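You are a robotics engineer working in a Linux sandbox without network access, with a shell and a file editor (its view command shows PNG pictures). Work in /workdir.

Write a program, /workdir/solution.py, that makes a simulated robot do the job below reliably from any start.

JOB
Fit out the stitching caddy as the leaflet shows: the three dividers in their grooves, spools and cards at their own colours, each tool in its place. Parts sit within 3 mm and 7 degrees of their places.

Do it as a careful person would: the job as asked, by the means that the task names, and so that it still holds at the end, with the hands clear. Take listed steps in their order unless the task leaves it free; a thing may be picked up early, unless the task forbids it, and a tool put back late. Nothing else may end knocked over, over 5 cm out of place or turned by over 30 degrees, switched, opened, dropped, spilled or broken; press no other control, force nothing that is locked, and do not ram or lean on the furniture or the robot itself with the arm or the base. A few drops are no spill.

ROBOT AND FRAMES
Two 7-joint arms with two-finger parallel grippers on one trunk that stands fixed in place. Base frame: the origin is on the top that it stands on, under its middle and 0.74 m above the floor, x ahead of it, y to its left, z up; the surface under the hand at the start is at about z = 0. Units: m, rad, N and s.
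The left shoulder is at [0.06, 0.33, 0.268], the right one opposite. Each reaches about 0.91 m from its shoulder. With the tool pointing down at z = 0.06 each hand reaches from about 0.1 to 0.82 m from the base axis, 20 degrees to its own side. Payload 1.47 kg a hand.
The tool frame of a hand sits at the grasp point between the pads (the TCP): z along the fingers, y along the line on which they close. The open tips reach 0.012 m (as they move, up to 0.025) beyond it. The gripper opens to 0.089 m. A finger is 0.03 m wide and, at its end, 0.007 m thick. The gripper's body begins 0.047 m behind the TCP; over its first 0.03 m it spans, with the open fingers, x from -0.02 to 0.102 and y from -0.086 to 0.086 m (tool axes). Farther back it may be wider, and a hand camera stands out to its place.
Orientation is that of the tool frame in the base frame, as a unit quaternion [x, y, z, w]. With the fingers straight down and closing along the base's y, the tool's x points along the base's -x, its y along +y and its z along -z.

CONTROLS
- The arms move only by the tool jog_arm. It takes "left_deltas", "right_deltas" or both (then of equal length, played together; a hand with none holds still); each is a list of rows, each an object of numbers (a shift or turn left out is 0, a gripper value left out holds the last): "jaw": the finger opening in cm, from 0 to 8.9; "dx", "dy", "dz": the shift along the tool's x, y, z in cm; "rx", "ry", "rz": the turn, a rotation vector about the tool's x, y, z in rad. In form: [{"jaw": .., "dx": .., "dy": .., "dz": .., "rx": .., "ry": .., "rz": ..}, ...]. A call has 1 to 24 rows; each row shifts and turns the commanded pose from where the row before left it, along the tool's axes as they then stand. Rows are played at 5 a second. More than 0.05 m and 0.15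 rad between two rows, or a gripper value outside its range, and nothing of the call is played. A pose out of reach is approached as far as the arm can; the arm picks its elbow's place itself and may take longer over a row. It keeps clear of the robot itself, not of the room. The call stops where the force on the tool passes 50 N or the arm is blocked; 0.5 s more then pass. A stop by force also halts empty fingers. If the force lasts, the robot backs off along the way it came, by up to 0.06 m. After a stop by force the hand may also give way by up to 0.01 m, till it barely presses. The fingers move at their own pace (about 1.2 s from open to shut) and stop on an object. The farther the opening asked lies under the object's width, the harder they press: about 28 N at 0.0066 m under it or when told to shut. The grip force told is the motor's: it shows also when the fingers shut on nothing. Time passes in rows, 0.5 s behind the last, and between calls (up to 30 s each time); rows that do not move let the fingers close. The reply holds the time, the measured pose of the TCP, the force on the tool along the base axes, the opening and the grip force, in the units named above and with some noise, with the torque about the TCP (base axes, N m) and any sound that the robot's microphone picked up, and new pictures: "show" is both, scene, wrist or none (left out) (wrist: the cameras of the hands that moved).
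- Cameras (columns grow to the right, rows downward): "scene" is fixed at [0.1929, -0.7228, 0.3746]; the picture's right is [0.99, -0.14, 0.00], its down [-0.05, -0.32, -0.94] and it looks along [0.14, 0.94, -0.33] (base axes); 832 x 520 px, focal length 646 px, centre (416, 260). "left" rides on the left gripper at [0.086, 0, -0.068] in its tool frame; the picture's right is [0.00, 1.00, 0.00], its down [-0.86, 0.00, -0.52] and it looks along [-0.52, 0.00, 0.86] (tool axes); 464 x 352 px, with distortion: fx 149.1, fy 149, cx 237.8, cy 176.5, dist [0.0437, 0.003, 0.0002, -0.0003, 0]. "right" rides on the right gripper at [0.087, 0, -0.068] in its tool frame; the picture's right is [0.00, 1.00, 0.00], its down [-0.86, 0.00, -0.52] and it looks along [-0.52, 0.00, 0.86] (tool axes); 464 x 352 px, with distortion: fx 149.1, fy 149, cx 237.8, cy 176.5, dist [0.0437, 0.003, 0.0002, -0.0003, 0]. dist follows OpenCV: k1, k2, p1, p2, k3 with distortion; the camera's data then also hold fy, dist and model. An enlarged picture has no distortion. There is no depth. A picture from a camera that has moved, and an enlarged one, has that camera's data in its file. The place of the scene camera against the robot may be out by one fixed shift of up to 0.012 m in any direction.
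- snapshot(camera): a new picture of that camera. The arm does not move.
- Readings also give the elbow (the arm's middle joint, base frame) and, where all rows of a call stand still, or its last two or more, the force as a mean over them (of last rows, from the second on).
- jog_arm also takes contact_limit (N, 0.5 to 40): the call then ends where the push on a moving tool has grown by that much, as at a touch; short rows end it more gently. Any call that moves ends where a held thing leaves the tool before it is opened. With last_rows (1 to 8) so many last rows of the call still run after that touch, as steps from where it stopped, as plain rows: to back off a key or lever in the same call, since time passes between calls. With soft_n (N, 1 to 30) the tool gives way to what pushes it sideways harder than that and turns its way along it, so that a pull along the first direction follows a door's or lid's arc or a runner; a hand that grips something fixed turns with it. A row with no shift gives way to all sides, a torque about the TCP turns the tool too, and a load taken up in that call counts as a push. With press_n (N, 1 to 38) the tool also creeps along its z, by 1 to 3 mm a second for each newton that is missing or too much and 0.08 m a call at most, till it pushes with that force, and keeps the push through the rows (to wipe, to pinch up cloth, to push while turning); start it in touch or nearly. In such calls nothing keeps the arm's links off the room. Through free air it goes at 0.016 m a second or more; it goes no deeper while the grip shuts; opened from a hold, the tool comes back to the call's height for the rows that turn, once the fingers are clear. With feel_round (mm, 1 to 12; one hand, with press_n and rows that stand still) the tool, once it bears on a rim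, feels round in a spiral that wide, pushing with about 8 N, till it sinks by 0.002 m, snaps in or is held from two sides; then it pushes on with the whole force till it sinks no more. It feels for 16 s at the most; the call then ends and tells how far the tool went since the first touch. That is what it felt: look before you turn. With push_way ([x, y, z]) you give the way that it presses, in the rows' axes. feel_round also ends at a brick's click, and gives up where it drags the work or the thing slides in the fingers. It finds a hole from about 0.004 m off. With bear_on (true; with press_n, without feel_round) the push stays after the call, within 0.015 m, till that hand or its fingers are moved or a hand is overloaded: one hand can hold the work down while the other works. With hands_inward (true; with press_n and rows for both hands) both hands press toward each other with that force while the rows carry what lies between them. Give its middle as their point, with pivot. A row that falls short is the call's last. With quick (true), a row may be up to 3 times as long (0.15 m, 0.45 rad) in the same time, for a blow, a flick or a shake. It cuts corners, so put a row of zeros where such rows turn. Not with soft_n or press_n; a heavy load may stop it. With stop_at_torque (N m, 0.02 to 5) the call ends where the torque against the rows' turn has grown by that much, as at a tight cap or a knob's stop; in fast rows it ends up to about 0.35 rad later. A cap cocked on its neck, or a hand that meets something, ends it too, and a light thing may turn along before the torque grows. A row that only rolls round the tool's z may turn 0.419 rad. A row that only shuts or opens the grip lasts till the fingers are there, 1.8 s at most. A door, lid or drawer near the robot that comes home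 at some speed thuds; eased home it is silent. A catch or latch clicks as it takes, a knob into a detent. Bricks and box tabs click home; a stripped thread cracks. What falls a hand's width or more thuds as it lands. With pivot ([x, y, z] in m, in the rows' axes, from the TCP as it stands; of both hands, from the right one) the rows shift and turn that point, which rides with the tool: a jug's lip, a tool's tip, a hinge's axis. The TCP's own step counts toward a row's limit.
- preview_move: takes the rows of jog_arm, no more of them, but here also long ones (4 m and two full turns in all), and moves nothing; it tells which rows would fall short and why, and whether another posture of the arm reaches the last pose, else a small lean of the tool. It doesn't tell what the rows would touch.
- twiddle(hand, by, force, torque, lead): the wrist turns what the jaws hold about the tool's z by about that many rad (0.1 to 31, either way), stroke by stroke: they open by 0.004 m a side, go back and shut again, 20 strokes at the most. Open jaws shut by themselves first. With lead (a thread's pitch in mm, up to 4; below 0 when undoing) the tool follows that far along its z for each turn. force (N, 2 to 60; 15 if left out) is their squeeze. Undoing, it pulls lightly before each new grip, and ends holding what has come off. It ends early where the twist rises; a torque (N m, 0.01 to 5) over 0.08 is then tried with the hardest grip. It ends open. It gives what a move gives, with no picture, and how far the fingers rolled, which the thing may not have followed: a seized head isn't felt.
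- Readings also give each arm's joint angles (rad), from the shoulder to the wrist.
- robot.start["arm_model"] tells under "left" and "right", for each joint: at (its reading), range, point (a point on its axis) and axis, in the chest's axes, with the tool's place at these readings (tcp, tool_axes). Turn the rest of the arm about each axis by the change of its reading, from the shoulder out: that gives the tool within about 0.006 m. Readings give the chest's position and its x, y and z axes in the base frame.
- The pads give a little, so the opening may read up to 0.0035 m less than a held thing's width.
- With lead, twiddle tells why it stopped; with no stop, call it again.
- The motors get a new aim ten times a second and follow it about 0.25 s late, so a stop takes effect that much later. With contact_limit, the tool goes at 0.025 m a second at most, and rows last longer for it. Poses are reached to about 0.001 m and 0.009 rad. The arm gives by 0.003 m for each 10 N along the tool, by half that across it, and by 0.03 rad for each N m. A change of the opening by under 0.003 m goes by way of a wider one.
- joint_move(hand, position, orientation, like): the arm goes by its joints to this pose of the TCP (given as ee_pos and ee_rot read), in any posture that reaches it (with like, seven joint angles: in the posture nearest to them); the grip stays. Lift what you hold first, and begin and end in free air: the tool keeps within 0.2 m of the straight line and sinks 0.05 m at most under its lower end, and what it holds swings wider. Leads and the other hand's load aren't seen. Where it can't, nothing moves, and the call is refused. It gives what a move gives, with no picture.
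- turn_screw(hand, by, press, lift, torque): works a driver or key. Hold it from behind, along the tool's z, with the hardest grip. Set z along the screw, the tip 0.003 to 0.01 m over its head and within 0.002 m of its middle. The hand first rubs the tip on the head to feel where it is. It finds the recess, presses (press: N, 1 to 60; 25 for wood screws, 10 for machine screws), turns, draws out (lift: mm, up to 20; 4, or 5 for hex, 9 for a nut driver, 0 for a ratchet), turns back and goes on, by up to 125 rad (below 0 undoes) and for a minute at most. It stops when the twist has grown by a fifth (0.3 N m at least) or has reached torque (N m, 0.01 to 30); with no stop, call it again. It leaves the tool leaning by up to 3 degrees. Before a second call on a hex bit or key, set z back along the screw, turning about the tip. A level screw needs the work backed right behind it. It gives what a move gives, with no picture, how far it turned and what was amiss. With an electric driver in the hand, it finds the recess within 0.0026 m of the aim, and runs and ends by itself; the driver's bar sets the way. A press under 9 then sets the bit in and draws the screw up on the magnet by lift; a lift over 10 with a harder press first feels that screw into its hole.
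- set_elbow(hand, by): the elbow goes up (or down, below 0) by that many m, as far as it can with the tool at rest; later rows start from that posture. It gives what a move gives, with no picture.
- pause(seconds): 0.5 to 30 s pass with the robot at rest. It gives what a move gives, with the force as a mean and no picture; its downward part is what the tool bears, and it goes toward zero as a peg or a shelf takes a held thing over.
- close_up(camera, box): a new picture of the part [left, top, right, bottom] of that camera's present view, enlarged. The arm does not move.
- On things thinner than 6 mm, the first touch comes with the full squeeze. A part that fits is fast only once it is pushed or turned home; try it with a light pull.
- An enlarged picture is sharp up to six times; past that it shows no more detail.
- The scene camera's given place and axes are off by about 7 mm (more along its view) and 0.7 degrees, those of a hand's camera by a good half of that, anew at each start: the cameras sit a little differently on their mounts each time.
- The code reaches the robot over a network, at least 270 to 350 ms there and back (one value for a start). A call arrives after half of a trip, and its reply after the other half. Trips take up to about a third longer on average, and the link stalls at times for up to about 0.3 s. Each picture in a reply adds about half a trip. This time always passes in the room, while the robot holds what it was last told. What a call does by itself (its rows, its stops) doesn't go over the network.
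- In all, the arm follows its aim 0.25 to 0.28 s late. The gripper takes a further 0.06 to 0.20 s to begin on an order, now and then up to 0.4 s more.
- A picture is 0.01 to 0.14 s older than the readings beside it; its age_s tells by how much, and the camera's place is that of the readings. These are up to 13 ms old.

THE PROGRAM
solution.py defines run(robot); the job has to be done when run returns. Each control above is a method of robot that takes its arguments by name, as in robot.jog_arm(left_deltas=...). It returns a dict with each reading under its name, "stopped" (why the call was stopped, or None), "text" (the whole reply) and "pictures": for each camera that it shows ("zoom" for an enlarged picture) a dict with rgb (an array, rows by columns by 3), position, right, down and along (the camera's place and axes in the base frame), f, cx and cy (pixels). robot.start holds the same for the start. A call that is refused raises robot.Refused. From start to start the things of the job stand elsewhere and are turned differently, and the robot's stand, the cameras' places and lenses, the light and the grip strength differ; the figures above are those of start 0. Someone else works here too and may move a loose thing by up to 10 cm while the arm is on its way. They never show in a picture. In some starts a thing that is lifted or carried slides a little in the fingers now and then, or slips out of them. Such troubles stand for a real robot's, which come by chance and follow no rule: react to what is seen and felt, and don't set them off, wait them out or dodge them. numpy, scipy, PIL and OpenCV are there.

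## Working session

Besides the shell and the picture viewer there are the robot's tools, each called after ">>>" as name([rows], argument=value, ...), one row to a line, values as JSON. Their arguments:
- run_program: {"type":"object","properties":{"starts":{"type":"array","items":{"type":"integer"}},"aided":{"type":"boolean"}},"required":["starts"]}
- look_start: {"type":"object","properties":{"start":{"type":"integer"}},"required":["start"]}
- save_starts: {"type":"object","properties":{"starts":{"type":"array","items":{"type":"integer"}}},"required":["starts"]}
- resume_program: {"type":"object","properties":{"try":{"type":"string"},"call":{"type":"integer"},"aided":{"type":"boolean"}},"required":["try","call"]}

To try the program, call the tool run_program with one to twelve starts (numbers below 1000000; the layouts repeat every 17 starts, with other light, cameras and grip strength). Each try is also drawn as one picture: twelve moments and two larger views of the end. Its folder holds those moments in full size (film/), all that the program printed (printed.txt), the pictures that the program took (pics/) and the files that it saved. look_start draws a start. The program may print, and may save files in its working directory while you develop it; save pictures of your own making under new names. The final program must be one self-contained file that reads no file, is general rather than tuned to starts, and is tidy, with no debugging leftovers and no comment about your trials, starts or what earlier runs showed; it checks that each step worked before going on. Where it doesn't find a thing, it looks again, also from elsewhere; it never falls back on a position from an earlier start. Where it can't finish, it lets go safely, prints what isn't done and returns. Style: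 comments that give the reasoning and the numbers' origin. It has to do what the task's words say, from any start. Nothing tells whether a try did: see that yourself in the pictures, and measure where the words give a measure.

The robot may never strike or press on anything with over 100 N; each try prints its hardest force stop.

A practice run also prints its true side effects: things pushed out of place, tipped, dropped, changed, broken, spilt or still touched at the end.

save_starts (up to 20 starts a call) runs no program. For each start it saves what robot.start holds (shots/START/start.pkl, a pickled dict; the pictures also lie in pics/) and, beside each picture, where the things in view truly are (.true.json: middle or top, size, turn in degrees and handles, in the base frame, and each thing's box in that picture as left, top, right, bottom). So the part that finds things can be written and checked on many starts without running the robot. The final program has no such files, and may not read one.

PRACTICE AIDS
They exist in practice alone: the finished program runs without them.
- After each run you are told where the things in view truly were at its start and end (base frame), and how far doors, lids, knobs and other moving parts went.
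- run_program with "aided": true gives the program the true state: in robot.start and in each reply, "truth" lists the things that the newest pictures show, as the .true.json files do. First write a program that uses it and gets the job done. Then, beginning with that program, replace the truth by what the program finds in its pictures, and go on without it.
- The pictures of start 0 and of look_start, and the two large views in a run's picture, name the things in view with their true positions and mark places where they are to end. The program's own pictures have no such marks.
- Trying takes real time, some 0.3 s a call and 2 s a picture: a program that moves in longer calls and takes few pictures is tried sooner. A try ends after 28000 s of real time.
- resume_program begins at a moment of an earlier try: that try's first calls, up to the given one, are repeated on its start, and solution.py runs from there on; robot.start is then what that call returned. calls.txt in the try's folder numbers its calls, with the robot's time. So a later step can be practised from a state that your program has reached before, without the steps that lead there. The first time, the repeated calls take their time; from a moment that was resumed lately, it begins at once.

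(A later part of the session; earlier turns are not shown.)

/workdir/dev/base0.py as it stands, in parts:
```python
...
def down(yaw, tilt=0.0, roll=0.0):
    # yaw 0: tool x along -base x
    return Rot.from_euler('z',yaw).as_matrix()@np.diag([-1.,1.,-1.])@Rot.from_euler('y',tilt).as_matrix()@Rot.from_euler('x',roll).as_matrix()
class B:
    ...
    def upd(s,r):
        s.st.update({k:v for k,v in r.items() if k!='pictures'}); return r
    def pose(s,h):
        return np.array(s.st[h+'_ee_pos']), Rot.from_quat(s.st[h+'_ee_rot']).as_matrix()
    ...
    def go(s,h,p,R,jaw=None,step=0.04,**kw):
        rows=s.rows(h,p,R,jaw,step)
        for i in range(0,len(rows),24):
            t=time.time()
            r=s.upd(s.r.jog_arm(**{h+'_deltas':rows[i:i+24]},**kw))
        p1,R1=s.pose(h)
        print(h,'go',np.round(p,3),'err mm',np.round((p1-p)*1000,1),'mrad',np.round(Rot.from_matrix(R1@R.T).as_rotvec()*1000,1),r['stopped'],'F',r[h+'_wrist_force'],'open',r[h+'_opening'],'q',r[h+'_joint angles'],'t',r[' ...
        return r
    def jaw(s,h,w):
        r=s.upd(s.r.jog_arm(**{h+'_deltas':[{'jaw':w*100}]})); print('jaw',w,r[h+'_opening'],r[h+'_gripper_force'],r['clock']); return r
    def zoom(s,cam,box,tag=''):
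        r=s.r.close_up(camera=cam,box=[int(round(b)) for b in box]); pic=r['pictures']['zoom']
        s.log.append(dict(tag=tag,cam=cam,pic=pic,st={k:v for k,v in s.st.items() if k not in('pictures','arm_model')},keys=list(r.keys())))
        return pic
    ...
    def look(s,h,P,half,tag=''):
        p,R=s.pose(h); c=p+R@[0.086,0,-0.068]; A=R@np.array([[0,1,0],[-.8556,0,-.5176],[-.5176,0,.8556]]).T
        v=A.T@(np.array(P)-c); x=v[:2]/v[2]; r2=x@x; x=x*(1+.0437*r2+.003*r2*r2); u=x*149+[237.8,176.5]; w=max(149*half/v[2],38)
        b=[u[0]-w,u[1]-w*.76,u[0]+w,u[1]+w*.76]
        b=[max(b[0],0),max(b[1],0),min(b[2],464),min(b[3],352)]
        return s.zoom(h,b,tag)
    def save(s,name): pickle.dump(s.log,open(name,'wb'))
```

```bash
cd /workdir; cat > dev/collect.py <<'E'
def run(robot):
    b=B(robot); D=np.radians
    tr=robot.start['truth']; 
    cad=[t for t in tr if t['name']=='stitching caddy'][0]; C=np.array(cad['centre']); C[2]=0.01
    S={'left':np.array([.06,.33]),'right':np.array([.06,-.33])}; sg={'left':-1,'right':1}
    def az(h,p): d=np.array(p[:2])-S[h]; return np.arctan2(d[1],d[0])
    def jm(h,p,yaw,tilt=0):
        a=az(h,p); q7=-sg[h]*((yaw-a-np.pi+np.pi)%(2*np.pi)-np.pi)
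        try: r=b.upd(robot.joint_move(hand=h,position=[float(v) for v in p],orientation=list(Rot.from_matrix(down(yaw,tilt)).as_quat()),like=[float(sg[h]*a),-0.3,0,2.2,0,1.1,float(q7)]))
        except robot.Refused as e: print('refused',h,p,yaw,e); return False
        print(h,np.round(p,2),round(yaw,2),round(a,2),round(q7,2),r[h+'_joint angles'],r['stopped'],r['clock']); return True
    def tiles(h,tag):
        for x in (38,238):
            for y in (0,140): b.zoom(h,[x,y,x+200,y+152],tag)
    def park(h): jm(h,[0.25,-sg[h]*0.6,0.33],np.pi-sg[h]*0.9)
    y0={h:b.pose(h)[0][1] for h in S}
    for h in S:
        p,R=b.pose(h); b.go(h,[min(p[0],0.4),p[1],0.33],R)
    for h in S:
        if jm(h,[0.36,y0[h],0.32],np.pi): tiles(h,'first')
    for h in ('right','left'):
        park('left' if h=='right' else 'right')
        for dy in (-0.24,0,0.24):
            y=C[1]+dy
            if (y>0)==(h=='left'):
                if jm(h,[0.36,y,0.31],np.pi): tiles(h,'survey')
        a=az(h,C); first=True
        for dyaw,tilt,dist in [(-70,0,0.24),(0,-15,0.26),(70,0,0.24)]:
            yaw=a+np.pi+D(dyaw); R=down(yaw,D(tilt)); ray=R@np.array([-np.sin(D(15)),0,np.cos(D(15))])
            p=C-ray*dist-R@[0.086,0,-0.068]
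            d=p[:2]-S[h]; rr=np.linalg.norm(d)
            if rr>0.6: p[:2]=S[h]+d/rr*0.6
            if first: jm(h,p+[0,0,0.12],yaw); first=False
            b.go(h,p,R); b.look(h,C,0.15,'caddy')
        p,R=b.pose(h); b.go(h,p+[0,0,0.12],R)
        b.zoom(h,[138,150,338,302],'fing'); b.jaw(h,0.02); b.zoom(h,[188,170,288,246],'fing'); b.jaw(h,0.089)
    b.save('data.pkl')
E
cat dev/base0.py dev/collect.py > solution.py
```

```text
(no output)
```

>>> run_program(starts=[1,4,6,9], aided=true)

```text
start 1: the program ran to its end; ended at 74 s after 53 calls; force stops 0; side effects: none; picture: runs/008_start1/film.png
truly, at the start (base frame, m): stitching caddy middle [0.258, 0.024, 0.021], turned -111.0 degrees; handle divider middle [0.476, 0.03, 0.037], turned -90.0 degrees; short divider middle [0.43, 0.113, 0.014], turned -90.0 degrees; short divider middle [0.43, -0.053, 0.014], turned -90.0 degrees; silk spool middle [0.276, 0.325, 0.02], turned 49.0 degrees; silk spool middle [0.207, 0.224, 0.02], turned -156.0 degrees; silk spool middle [0.121, 0.226, 0.02], turned 83.0 degrees; silk spool middle [0.299, 0.202, 0.02], turned -95.0 degrees; floss card middle [0.259, -0.203, 0.023], turned -90.0 degrees; floss card middle [0.259, -0.157, 0.023], turned -90.0 degrees; floss card middle [0.331, -0.203, 0.023], turned -90.0 degrees; floss card middle [0.331, -0.157, 0.023], turned -90.0 degrees; barrel pincushion middle [0.028, 0.084, 0.024], turned -91.0 degrees; needle case middle [0.083, -0.1, 0.034], turned -6.0 degrees; steel thimble middle [0.263, -0.254, 0.011], turned 158.0 degrees; caddy leaflet middle [0.609, 0.032, 0.133], turned -87.0 degrees
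truly, at the end (base frame, m): stitching caddy middle [0.258, 0.024, 0.021], turned -111.0 degrees; handle divider middle [0.476, 0.03, 0.037], turned -90.0 degrees; short divider middle [0.43, 0.113, 0.014], turned -90.0 degrees; short divider middle [0.43, -0.053, 0.014], turned -90.0 degrees; silk spool middle [0.276, 0.325, 0.02], turned 49.0 degrees; silk spool middle [0.207, 0.224, 0.02], turned -156.0 degrees; silk spool middle [0.121, 0.226, 0.02], turned 83.0 degrees; silk spool middle [0.299, 0.202, 0.02], turned -95.0 degrees; floss card middle [0.259, -0.203, 0.023], turned -90.0 degrees; floss card middle [0.259, -0.157, 0.023], turned -90.0 degrees; floss card middle [0.331, -0.203, 0.023], turned -90.0 degrees; floss card middle [0.331, -0.157, 0.023], turned -90.0 degrees; barrel pincushion middle [0.028, 0.084, 0.024], turned -91.0 degrees; needle case middle [0.083, -0.1, 0.034], turned -6.0 degrees; steel thimble middle [0.263, -0.254, 0.011], turned 158.0 degrees; gear bridge middle [0.44, -0.62, 0.016], turned -90.0 degrees
r mm [-3.7 -0.3 -1. ] mrad [ 0. -4.  0.] None F [0.2, 0.1, 0.2] open 0.0885 q [0.456, -0.239, 0.136, 2.0, 0.031, 1.375, -2.56] t 2.6
left [0.36 0.22 0.32] 3.14 -0.34 0.34 [0.34, -0.546, 0.003, 2.281, -0.002, 1.41, 0.342] None 6.6
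right [ 0.36 -0.1   0.32] 3.14 0.66 0.66 [0.625, -0.333, 0.033, 2.112, 0.009, 1.363, 0.653] None 13.2
left [0.25 0.6  0.33] 4.04 0.96 -0.06 [-0.958, -0.503, 0.0, 2.218, -0.002, 1.428, -0.061] None 17.9
right [ 0.36 -0.22  0.31] 3.14 0.36 0.36 [0.36, -0.541, 0.007, 2.304, 0.0, 1.379, 0.361] None 20.0
right [0.23 0.03 0.29] 2.98 1.12 1.28 [1.068, -0.269, 0.049, 2.131, 0.009, 1.281, 1.271] None 24.0
right go [0.234 0.028 0.174] err mm [ 0.7 -1.  -1.5] mrad [-3.8  2.3  0.8] None F [0.1, 0.4, -0.1] open 0.0885 q [1.04, -0.168, 0.072, 2.389, 0.016, 0.923, 1.262] t 25.6
right go [0.272 0.05  0.192] err mm [ 0.8 -0.9  1.7] mrad [ 6.5  4.5 -2.7] None F [0.6, 0.0, -0.4] open 0.0885 q [1.014, 0.122, 0.042, 1.963, 0.0, 1.314, -0.002] t 29.9
right go [0.274 0.006 0.174] err mm [-1.8  0.7 -0.1] mrad [-0.8 -1.8  0.7] None F [-0.5, 0.0, 0.1] open 0.0885 q [1.08, -0.173, -0.068, 2.393, -0.017, 0.92, -1.258] t 33.5
right go [0.272 0.007 0.294] err mm [ 2.8 -0.1 -0.5] mrad [ 1.8 -0.8 -3.6] None F [-0.2, 0.5, 0.2] open 0.0885 q [1.061, -0.272, -0.051, 2.135, -0.017, 1.274, -1.262] t 35.4
jaw 0.02 0.0197 0.0 37.9
jaw 0.089 0.0889 0.0 40.4
right [ 0.25 -0.6   0.33] 2.24 -0.96 -0.06 [-0.963, -0.508, 0.007, 2.225, 0.003, 1.422, -0.059] None 44.5
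left [0.36 0.02 0.31] 3.14 -0.8 0.8 [0.756, -0.169, 0.038, 1.984, 0.005, 1.33, 0.794] None 47.6
left [0.36 0.26 0.31] 3.14 -0.22 0.22 [0.211, -0.592, 0.005, 2.339, 0.002, 1.391, 0.218] None 52.1
left [0.27 0.04 0.29] 0.92 -0.93 -1.28 [0.915, -0.41, 0.016, 2.251, 0.009, 1.304, -1.295] None 57.6
left go [0.272 0.043 0.174] err mm [-0.1  3.2  0.1] mrad [ 2.7  3.6 -1.4] None F [-0.7, -0.1, 0.4] open 0.0888 q [0.904, -0.319, 0.023, 2.527, 0.01, 0.937, -1.302] t 59.2
left go [ 0.274 -0.001  0.192] err mm [ 0.8 -2.5 -0.7] mrad [-4.7 -8.6  6.4] None F [0.1, -0.6, 0.8] open 0.0888 q [0.81, -0.002, 0.19, 2.121, -0.002, 1.278, 0.009] t 62.8
left go [0.235 0.019 0.174] err mm [-0.2 -0.6  0.9] mrad [ 4.2 -1.5 -0.8] None F [0.0, 0.0, 0.0] open 0.0888 q [0.794, -0.321, 0.258, 2.517, 0.096, 0.941, 1.208] t 66.3
left go [0.234 0.018 0.295] err mm [-3.1  3.7  0.8] mrad [-2.  -0.2 -2. ] None F [-0.6, 0.5, -0.6] open 0.0888 q [0.778, -0.442, 0.236, 2.26, 0.101, 1.316, 1.189] t 68.2
jaw 0.02 0.0199 0.0 70.8
jaw 0.089 0.0886 0.1 73.3

start 4: the program ran to its end; ended at 77 s after 53 calls; force stops 0; side effects: none; picture: runs/008_start4/film.png
truly, at the start (base frame, m): stitching caddy middle [0.297, 0.031, 0.021], turned -75.0 degrees; handle divider middle [0.476, 0.03, 0.037], turned -90.0 degrees; short divider middle [0.43, 0.113, 0.014], turned -90.0 degrees; short divider middle [0.43, -0.053, 0.014], turned -90.0 degrees; silk spool middle [0.436, 0.306, 0.02], turned -176.0 degrees; silk spool middle [0.297, 0.239, 0.02], turned 121.0 degrees; silk spool middle [0.203, 0.352, 0.02], turned -115.0 degrees; silk spool middle [0.369, 0.211, 0.02], turned 7.0 degrees; floss card middle [0.259, -0.203, 0.023], turned -90.0 degrees; floss card middle [0.259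, -0.157, 0.023], turned -90.0 degrees; floss card middle [0.331, -0.203, 0.023], turned -90.0 degrees; floss card middle [0.331, -0.157, 0.023], turned -90.0 degrees; barrel pincushion middle [0.032, 0.166, 0.024], turned 94.0 degrees; needle case middle [0.227, -0.25, 0.034], turned -60.0 degrees; steel thimble middle [0.15, -0.19, 0.011], turned -89.0 degrees; caddy leaflet middle [0.616, 0.082, 0.133], turned -87.0 degrees
truly, at the end (base frame, m): stitching caddy middle [0.297, 0.031, 0.021], turned -75.0 degrees; handle divider middle [0.476, 0.03, 0.037], turned -90.0 degrees; short divider middle [0.43, 0.113, 0.014], turned -90.0 degrees; short divider middle [0.43, -0.053, 0.014], turned -90.0 degrees; silk spool middle [0.436, 0.306, 0.02], turned -176.0 degrees; silk spool middle [0.297, 0.239, 0.02], turned 121.0 degrees; silk spool middle [0.369, 0.211, 0.02], turned 7.0 degrees; floss card middle [0.259, -0.157, 0.023], turned -90.0 degrees; floss card middle [0.331, -0.203, 0.023], turned -90.0 degrees; floss card middle [0.331, -0.157, 0.023], turned -90.0 degrees; barrel pincushion middle [0.032, 0.166, 0.024], turned 94.0 degrees; needle case middle [0.227, -0.25, 0.034], turned -60.0 degrees; steel thimble middle [0.15, -0.19, 0.011], turned -89.0 degrees; gear bridge middle [0.44, -0.62, 0.016], turned -90.0 degrees; large gear middle [0.275, -0.415, 0.027], turned -90.0 degrees; medium gear middle [0.375, -0.435, 0.008], turned -90.0 degrees
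mm [ 0.4  1.3 -1.5] mrad [ 0. -2.  0.] None F [-0.4, -0.8, 0.0] open 0.0888 q [0.559, -0.227, 0.04, 1.991, 0.009, 1.374, -2.546] t 2.7
left [0.36 0.28 0.32] 3.14 -0.16 0.16 [0.136, -0.599, 0.017, 2.314, 0.007, 1.429, 0.148] None 6.9
right [ 0.36 -0.1   0.32] 3.14 0.66 0.66 [0.611, -0.335, 0.042, 2.114, 0.012, 1.365, 0.649] None 13.6
left [0.25 0.6  0.33] 4.04 0.96 -0.06 [-0.963, -0.506, 0.003, 2.222, 0.002, 1.424, -0.061] None 18.8
right [ 0.36 -0.21  0.31] 3.14 0.38 0.38 [0.38, -0.529, 0.005, 2.295, 0.0, 1.377, 0.386] None 21.0
right [0.27 0.04 0.29] 2.91 1.04 1.27 [0.993, -0.185, 0.042, 2.051, 0.012, 1.276, 1.265] None 25.9
right go [0.274 0.036 0.174] err mm [-1.6  1.6  0.5] mrad [-0.2 -2.   7.5] None F [-0.3, 1.0, -0.2] open 0.0888 q [0.977, -0.084, 0.07, 2.297, 0.005, 0.929, 1.271] t 28.1
right go [0.313 0.056 0.192] err mm [ 1.9 -2.   0.9] mrad [-1.1  2.1  0.5] None F [0.4, -0.1, -0.6] open 0.0888 q [0.909, 0.213, 0.082, 1.848, -0.017, 1.346, 0.009] t 31.7
right go [0.311 0.012 0.174] err mm [-0.1  1.9  1. ] mrad [ 2.7 -3.6 -1.8] None F [0.0, 0.4, -1.0] open 0.0888 q [0.836, -0.082, 0.103, 2.295, 0.009, 0.927, -1.276] t 35.3
right go [0.311 0.014 0.295] err mm [-0.5  2.7 -0.4] mrad [-2.7 -0.9 -1.8] None F [0.2, 0.2, -0.2] open 0.0888 q [0.915, -0.176, 0.03, 2.039, 0.003, 1.276, -1.267] t 37.4
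jaw 0.02 0.0201 0.1 40.0
jaw 0.089 0.0888 0.1 42.6
right [ 0.25 -0.6   0.33] 2.24 -0.96 -0.06 [-0.958, -0.508, -0.002, 2.224, 0.002, 1.426, -0.061] None 45.8
left [0.36 0.03 0.31] 3.14 -0.78 0.78 [0.754, -0.19, 0.024, 2.009, 0.007, 1.321, 0.777] None 49.6
left [0.36 0.27 0.31] 3.14 -0.19 0.19 [0.188, -0.595, 0.005, 2.34, 0.003, 1.396, 0.19] None 54.4
left [0.31 0.05 0.29] 1.02 -0.84 -1.28 [0.833, -0.349, 0.009, 2.201, 0.0, 1.292, -1.281] None 59.3
left go [0.31  0.051 0.174] err mm [-1.7  1.1  0.5] mrad [-1.7 -1.   0.1] None F [-0.2, 1.2, 0.9] open 0.0886 q [0.826, -0.258, 0.016, 2.473, 0.005, 0.927, -1.285] t 61.0
left go [0.315 0.008 0.192] err mm [ 0.9 -0.2 -0.5] mrad [-4.2  1.1 -4.6] None F [0.3, -0.2, -0.7] open 0.0886 q [0.763, 0.052, 0.138, 2.058, -0.005, 1.292, -0.002] t 65.4
left go [0.274 0.023 0.174] err mm [0.2 0.4 0.1] mrad [ 0.3 -2.   6.2] None F [-0.2, 0.3, 0.2] open 0.0886 q [0.775, -0.257, 0.18, 2.47, 0.054, 0.927, 1.243] t 69.0
left go [0.274 0.024 0.294] err mm [-0.9 -3.1 -2.2] mrad [-1.6 -2.3 -2. ] None F [-0.1, 0.2, 0.3] open 0.0886 q [0.759, -0.358, 0.178, 2.21, 0.063, 1.281, 1.232] t 71.0
jaw 0.02 0.0196 0.0 73.7
jaw 0.089 0.0889 0.0 76.5

start 6: the program ran to its end; ended at 66 s after 53 calls; force stops 0; side effects: none; picture: runs/008_start6/film.png
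truly, at the start (base frame, m): stitching caddy middle [0.256, 0.372, 0.021], turned -86.0 degrees; handle divider middle [0.426, 0.38, 0.037], turned -90.0 degrees; short divider middle [0.38, 0.463, 0.014], turned -90.0 degrees; short divider middle [0.38, 0.297, 0.014], turned -90.0 degrees; silk spool middle [0.263, 0.671, 0.02], turned 54.0 degrees; silk spool middle [0.118, 0.509, 0.02], turned 155.0 degrees; silk spool middle [0.129, 0.593, 0.02], turned -32.0 degrees; silk spool middle [0.195, 0.543, 0.02], turned -145.0 degrees; floss card middle [0.209, 0.147, 0.023], turned -90.0 degrees; floss card middle [0.209, 0.193, 0.023], turned -90.0 degrees; floss card middle [0.281, 0.147, 0.023], turned -90.0 degrees; floss card middle [0.281, 0.193, 0.023], turned -90.0 degrees; barrel pincushion middle [0.011, 0.592, 0.024], turned -47.0 degrees; needle case middle [0.366, 0.153, 0.034], turned -172.0 degrees; spindle gear middle [0.325, -0.01, 0.037], turned -90.0 degrees; crank handle middle [0.4, -0.058, 0.02], turned -90.0 degrees
truly, at the end (base frame, m): stitching caddy middle [0.256, 0.372, 0.021], turned -86.0 degrees; handle divider middle [0.426, 0.38, 0.037], turned -90.0 degrees; short divider middle [0.38, 0.463, 0.014], turned -90.0 degrees; short divider middle [0.38, 0.297, 0.014], turned -90.0 degrees; silk spool middle [0.263, 0.671, 0.02], turned 54.0 degrees; silk spool middle [0.118, 0.509, 0.02], turned 155.0 degrees; silk spool middle [0.129, 0.593, 0.02], turned -32.0 degrees; silk spool middle [0.195, 0.543, 0.02], turned -145.0 degrees; floss card middle [0.209, 0.147, 0.023], turned -90.0 degrees; floss card middle [0.209, 0.193, 0.023], turned -90.0 degrees; floss card middle [0.281, 0.147, 0.023], turned -90.0 degrees; floss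 card middle [0.281, 0.193, 0.023], turned -90.0 degrees; barrel pincushion middle [0.011, 0.592, 0.024], turned -47.0 degrees; needle case middle [0.366, 0.153, 0.034], turned -172.0 degrees; steel thimble middle [0.128, 0.187, 0.011], turned 137.0 degrees; cone disc middle [0.29, -0.568, 0.005], turned -90.0 degrees
.0, -0.4] open 0.0887 q [0.813, 0.127, 0.079, 1.592, -0.01, 1.422, -2.248] t 2.0
left [0.36 0.73 0.32] 3.14 0.93 -0.93 [-1.012, 0.075, 0.089, 1.689, -0.007, 1.381, -0.922] None 5.9
right [0.36 0.07 0.32] 3.14 0.93 0.93 [0.894, 0.072, 0.033, 1.693, -0.002, 1.381, 0.93] None 12.5
left [0.25 0.6  0.33] 4.04 0.96 -0.06 [-0.983, -0.51, 0.019, 2.225, 0.009, 1.422, -0.061] None 16.5
refused right [0.20328433 0.2526402  0.2938222 ] 3.2183896802722773 it found no way there; nothing moved
right go [0.203 0.253 0.174] err mm [ 22.1 -26.   21.1] mrad [ 0.1 -2.  -8.8] None F [1.0, 0.9, -0.2] open 0.0887 q [1.122, 0.403, 0.192, 1.614, -0.084, 1.131, 1.269] t 19.1
right go [0.221 0.248 0.192] err mm [  2.6 -11.3   1.8] mrad [  98.  -122.6 -689.3] None F [-0.2, -0.4, 0.4] open 0.0887 q [1.07, 0.548, 0.279, 1.391, -0.105, 1.333, 0.749] t 21.7
right go [0.239 0.243 0.174] err mm [-15.2  -6.   19.7] mrad [ -130.7   -46.7 -1917.9] None F [1.2, 0.3, -0.2] open 0.0887 q [1.07, 0.548, 0.279, 1.393, -0.105, 1.333, 0.749] t 23.3
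right go [0.224 0.237 0.314] err mm [ 1.000e-01 -3.000e-01 -1.188e+02] mrad [0. 0. 0.] None F [-1.0, -0.6, -0.5] open 0.0887 q [1.07, 0.548, 0.279, 1.391, -0.105, 1.335, 0.749] t 24.8
jaw 0.02 0.0195 0.0 27.4
jaw 0.089 0.0889 0.0 30.0
right [ 0.25 -0.6   0.33] 2.24 -0.96 -0.06 [-0.962, -0.506, 0.002, 2.222, 0.0, 1.426, -0.061] None 33.5
left [0.36 0.13 0.31] 3.14 -0.58 0.58 [0.572, -0.407, 0.012, 2.204, 0.002, 1.344, 0.585] None 36.4
left [0.36 0.37 0.31] 3.14 0.14 -0.14 [-0.133, -0.606, -0.003, 2.347, -0.002, 1.398, -0.133] None 41.2
left [0.36 0.61 0.31] 3.14 0.75 -0.75 [-0.737, -0.229, -0.017, 2.047, -0.002, 1.321, -0.75] None 45.1
left [0.24 0.39 0.29] 2.13 0.33 -1.34 [-0.298, -1.035, -0.021, 2.604, -0.014, 1.571, -1.318] None 49.9
left go [0.243 0.392 0.174] err mm [-0.4 -1.8  0.6] mrad [5.6 6.  0.1] None F [-0.2, -0.6, -0.2] open 0.0887 q [-0.281, -1.07, -0.026, 2.958, -0.033, 1.258, -1.295] t 51.5
left go [0.285 0.378 0.192] err mm [-0.4  2.2 -0. ] mrad [-1.9 -1.8  3.4] None F [-0.2, 0.9, 0.1] open 0.0887 q [-0.602, -0.628, 0.34, 2.642, 0.169, 1.365, -0.19] t 55.1
left go [0.253 0.348 0.174] err mm [ 0.2  1.1 -0.6] mrad [ 0.   0.  -2.1] None F [-0.6, 0.9, -0.1] open 0.0887 q [-0.71, -1.218, 0.541, 2.93, 0.513, 1.401, 0.829] t 58.6
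left go [0.253 0.349 0.293] err mm [-0.3 -0.8  1.3] mrad [ 0.   0.  -1.5] None F [-0.8, -0.5, 0.0] open 0.0887 q [-0.801, -1.152, 0.377, 2.58, 0.346, 1.679, 0.826] t 61.0
jaw 0.02 0.0193 0.0 63.7
jaw 0.089 0.0888 0.1 66.2

start 9: the program ran to its end; ended at 77 s after 53 calls; force stops 0; side effects: none; picture: runs/008_start9/film.png
truly, at the start (base frame, m): stitching caddy middle [0.221, 0.028, 0.021], turned 165.0 degrees; handle divider middle [0.476, 0.03, 0.037], turned -90.0 degrees; short divider middle [0.43, 0.113, 0.014], turned -90.0 degrees; short divider middle [0.43, -0.053, 0.014], turned -90.0 degrees; silk spool middle [0.423, 0.319, 0.02], turned 78.0 degrees; silk spool middle [0.16, 0.178, 0.02], turned -60.0 degrees; silk spool middle [0.267, 0.283, 0.02], turned -65.0 degrees; silk spool middle [0.32, 0.184, 0.02], turned 71.0 degrees; floss card middle [0.259, -0.203, 0.023], turned -90.0 degrees; floss card middle [0.259, -0.157, 0.023], turned -90.0 degrees; floss card middle [0.331, -0.203, 0.023], turned -90.0 degrees; floss card middle [0.331, -0.157, 0.023], turned -90.0 degrees; barrel pincushion middle [0.16, 0.278, 0.024], turned 95.0 degrees; needle case middle [0.472, -0.28, 0.034], turned -65.0 degrees; steel thimble middle [0.375, -0.121, 0.011], turned 67.0 degrees; caddy leaflet middle [0.607, 0.034, 0.133], turned -89.0 degrees
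truly, at the end (base frame, m): stitching caddy middle [0.221, 0.028, 0.021], turned 165.0 degrees; handle divider middle [0.476, 0.03, 0.037], turned -90.0 degrees; short divider middle [0.43, 0.113, 0.014], turned -90.0 degrees; short divider middle [0.43, -0.053, 0.014], turned -90.0 degrees; silk spool middle [0.423, 0.319, 0.02], turned 78.0 degrees; silk spool middle [0.16, 0.178, 0.02], turned -60.0 degrees; silk spool middle [0.267, 0.283, 0.02], turned -65.0 degrees; silk spool middle [0.32, 0.184, 0.02], turned 71.0 degrees; floss card middle [0.259, -0.203, 0.023], turned -90.0 degrees; floss card middle [0.259, -0.157, 0.023], turned -90.0 degrees; floss card middle [0.331, -0.203, 0.023], turned -90.0 degrees; floss card middle [0.331, -0.157, 0.023], turned -90.0 degrees; barrel pincushion middle [0.16, 0.278, 0.024], turned 95.0 degrees; needle case middle [0.472, -0.28, 0.034], turned -65.0 degrees; steel thimble middle [0.375, -0.121, 0.011], turned 67.0 degrees; gear bridge middle [0.44, -0.62, 0.016], turned -90.0 degrees
9  0.33 ] err mm [-0.1 -0.1  0.7] mrad [ 2. -2. -0.] None F [-0.1, 0.3, 0.7] open 0.0888 q [0.489, -0.197, 0.131, 1.955, 0.026, 1.379, -2.531] t 3.1
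left [0.36 0.29 0.32] 3.14 -0.14 0.14 [0.113, -0.607, 0.014, 2.321, 0.01, 1.424, 0.126] None 7.3
right [ 0.36 -0.08  0.32] 3.14 0.7 0.7 [0.656, -0.298, 0.035, 2.08, 0.009, 1.36, 0.689] None 14.0
left [0.25 0.6  0.33] 4.04 0.96 -0.06 [-0.956, -0.504, -0.002, 2.222, 0.0, 1.426, -0.058] None 18.5
right [ 0.36 -0.21  0.31] 3.14 0.37 0.37 [0.36, -0.539, 0.01, 2.304, 0.007, 1.375, 0.368] None 19.9
right [0.2  0.03 0.29] 3.07 1.21 1.28 [1.171, -0.316, 0.028, 2.171, 0.01, 1.286, 1.271] None 24.8
right go [0.197 0.03  0.174] err mm [1.  0.6 0.2] mrad [-2.1 -3.9  3.5] None F [-0.5, 0.3, 0.4] open 0.0888 q [1.147, -0.211, 0.059, 2.429, 0.01, 0.923, 1.267] t 27.3
right go [0.233 0.055 0.192] err mm [-1.7 -0.3 -0.6] mrad [-2.9  3.9 -0.5] None F [0.5, -0.3, -0.1] open 0.0888 q [1.14, 0.086, 0.01, 2.014, 0.002, 1.306, 0.002] t 31.6
right go [0.238 0.011 0.174] err mm [-0.5  0.1 -0.7] mrad [ 3.3 -7.8  1. ] None F [0.0, 0.1, 0.1] open 0.0888 q [1.218, -0.218, -0.12, 2.438, -0.04, 0.915, -1.246] t 35.2
right go [0.238 0.011 0.293] err mm [ 0.5 -1.4  0.9] mrad [ 6.   4.1 -2.6] None F [-0.4, 0.1, 1.2] open 0.0888 q [1.199, -0.33, -0.096, 2.185, -0.031, 1.278, -1.251] t 37.4
jaw 0.02 0.0199 0.1 40.0
jaw 0.089 0.0885 0.1 42.6
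right [ 0.25 -0.6   0.33] 2.24 -0.96 -0.06 [-0.963, -0.503, 0.003, 2.218, 0.0, 1.429, -0.056] None 46.2
left [0.36 0.03 0.31] 3.14 -0.79 0.79 [0.757, -0.185, 0.031, 2.004, 0.003, 1.319, 0.787] None 49.2
left [0.36 0.27 0.31] 3.14 -0.2 0.2 [0.199, -0.592, 0.007, 2.337, 0.003, 1.396, 0.204] None 53.8
left [0.24 0.05 0.29] 0.84 -1.01 -1.29 [0.986, -0.49, 0.021, 2.316, 0.012, 1.319, -1.3] None 59.3
left go [0.237 0.046 0.174] err mm [-0.6 -0.9  1.5] mrad [ 2.4 -5.5 -0.2] None F [0.7, 0.5, -0.9] open 0.0889 q [0.979, -0.396, 0.038, 2.588, 0.012, 0.949, -1.295] t 60.8
left go [0.235 0.002 0.192] err mm [ 1.6  0.7 -0.8] mrad [-3.5  2.   3.4] None F [-0.5, -0.2, 0.0] open 0.0889 q [0.834, -0.079, 0.236, 2.204, 0.019, 1.272, -0.019] t 64.4
left go [0.197 0.025 0.174] err mm [-1.8 -0.4 -0.1] mrad [-4.1  1.7 -4.7] None F [-0.4, 0.0, 0.1] open 0.0889 q [0.789, -0.422, 0.349, 2.592, 0.176, 0.955, 1.143] t 68.7
left go [0.196 0.024 0.294] err mm [ 0.  -0.4  0.9] mrad [0. 0. 0.] None F [-0.7, -0.6, 0.4] open 0.0889 q [0.768, -0.524, 0.305, 2.313, 0.159, 1.333, 1.134] t 71.5
jaw 0.02 0.0197 0.1 74.0
jaw 0.089 0.0883 0.0 76.6
```

```bash
cd /workdir; ls runs; cat runs/*start6/printed.txt | cut -c1-200
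```

```text
002_start1
003_start0
004_start0
005_start0
006_start0
007_start7
008_start1
008_start4
008_start6
008_start9
left go [0.068 0.73  0.33 ] err mm [-0.3 -0.2  0.9] mrad [2. 0. 0.] None F [-0.3, -1.4, 0.1] open 0.0887 q [-1.508, -0.269, -0.037, 2.023, -0.01, 1.384, 1.599] t 0.9
right go [0.385 0.069 0.33 ] err mm [0.6 0.4 0.8] mrad [0. 0. 0.] None F [-0.6, 0.0, -0.4] open 0.0887 q [0.813, 0.127, 0.079, 1.592, -0.01, 1.422, -2.248] t 2.0
left [0.36 0.73 0.32] 3.14 0.93 -0.93 [-1.012, 0.075, 0.089, 1.689, -0.007, 1.381, -0.922] None 5.9
right [0.36 0.07 0.32] 3.14 0.93 0.93 [0.894, 0.072, 0.033, 1.693, -0.002, 1.381, 0.93] None 12.5
left [0.25 0.6  0.33] 4.04 0.96 -0.06 [-0.983, -0.51, 0.019, 2.225, 0.009, 1.422, -0.061] None 16.5
refused right [0.20328433 0.2526402  0.2938222 ] 3.2183896802722773 it found no way there; nothing moved
right go [0.203 0.253 0.174] err mm [ 22.1 -26.   21.1] mrad [ 0.1 -2.  -8.8] None F [1.0, 0.9, -0.2] open 0.0887 q [1.122, 0.403, 0.192, 1.614, -0.084, 1.131, 1.269] t 19.1
right go [0.221 0.248 0.192] err mm [  2.6 -11.3   1.8] mrad [  98.  -122.6 -689.3] None F [-0.2, -0.4, 0.4] open 0.0887 q [1.07, 0.548, 0.279, 1.391, -0.105, 1.333, 0.749] t 21.7
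right go [0.239 0.243 0.174] err mm [-15.2  -6.   19.7] mrad [ -130.7   -46.7 -1917.9] None F [1.2, 0.3, -0.2] open 0.0887 q [1.07, 0.548, 0.279, 1.393, -0.105, 1.333, 0.749] t 23.3
right go [0.224 0.237 0.314] err mm [ 1.000e-01 -3.000e-01 -1.188e+02] mrad [0. 0. 0.] None F [-1.0, -0.6, -0.5] open 0.0887 q [1.07, 0.548, 0.279, 1.391, -0.105, 1.335, 0.749] t 24.8
jaw 0.02 0.0195 0.0 27.4
jaw 0.089 0.0889 0.0 30.0
right [ 0.25 -0.6   0.33] 2.24 -0.96 -0.06 [-0.962, -0.506, 0.002, 2.222, 0.0, 1.426, -0.061] None 33.5
left [0.36 0.13 0.31] 3.14 -0.58 0.58 [0.572, -0.407, 0.012, 2.204, 0.002, 1.344, 0.585] None 36.4
left [0.36 0.37 0.31] 3.14 0.14 -0.14 [-0.133, -0.606, -0.003, 2.347, -0.002, 1.398, -0.133] None 41.2
left [0.36 0.61 0.31] 3.14 0.75 -0.75 [-0.737, -0.229, -0.017, 2.047, -0.002, 1.321, -0.75] None 45.1
left [0.24 0.39 0.29] 2.13 0.33 -1.34 [-0.298, -1.035, -0.021, 2.604, -0.014, 1.571, -1.318] None 49.9
left go [0.243 0.392 0.174] err mm [-0.4 -1.8  0.6] mrad [5.6 6.  0.1] None F [-0.2, -0.6, -0.2] open 0.0887 q [-0.281, -1.07, -0.026, 2.958, -0.033, 1.258, -1.295] t 51.5
left go [0.285 0.378 0.192] err mm [-0.4  2.2 -0. ] mrad [-1.9 -1.8  3.4] None F [-0.2, 0.9, 0.1] open 0.0887 q [-0.602, -0.628, 0.34, 2.642, 0.169, 1.365, -0.19] t 55.1
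left go [0.253 0.348 0.174] err mm [ 0.2  1.1 -0.6] mrad [ 0.   0.  -2.1] None F [-0.6, 0.9, -0.1] open 0.0887 q [-0.71, -1.218, 0.541, 2.93, 0.513, 1.401, 0.829] t 58.6
left go [0.253 0.349 0.293] err mm [-0.3 -0.8  1.3] mrad [ 0.   0.  -1.5] None F [-0.8, -0.5, 0.0] open 0.0887 q [-0.801, -1.152, 0.377, 2.58, 0.346, 1.679, 0.826] t 61.0
jaw 0.02 0.0193 0.0 63.7
jaw 0.089 0.0888 0.1 66.2
```

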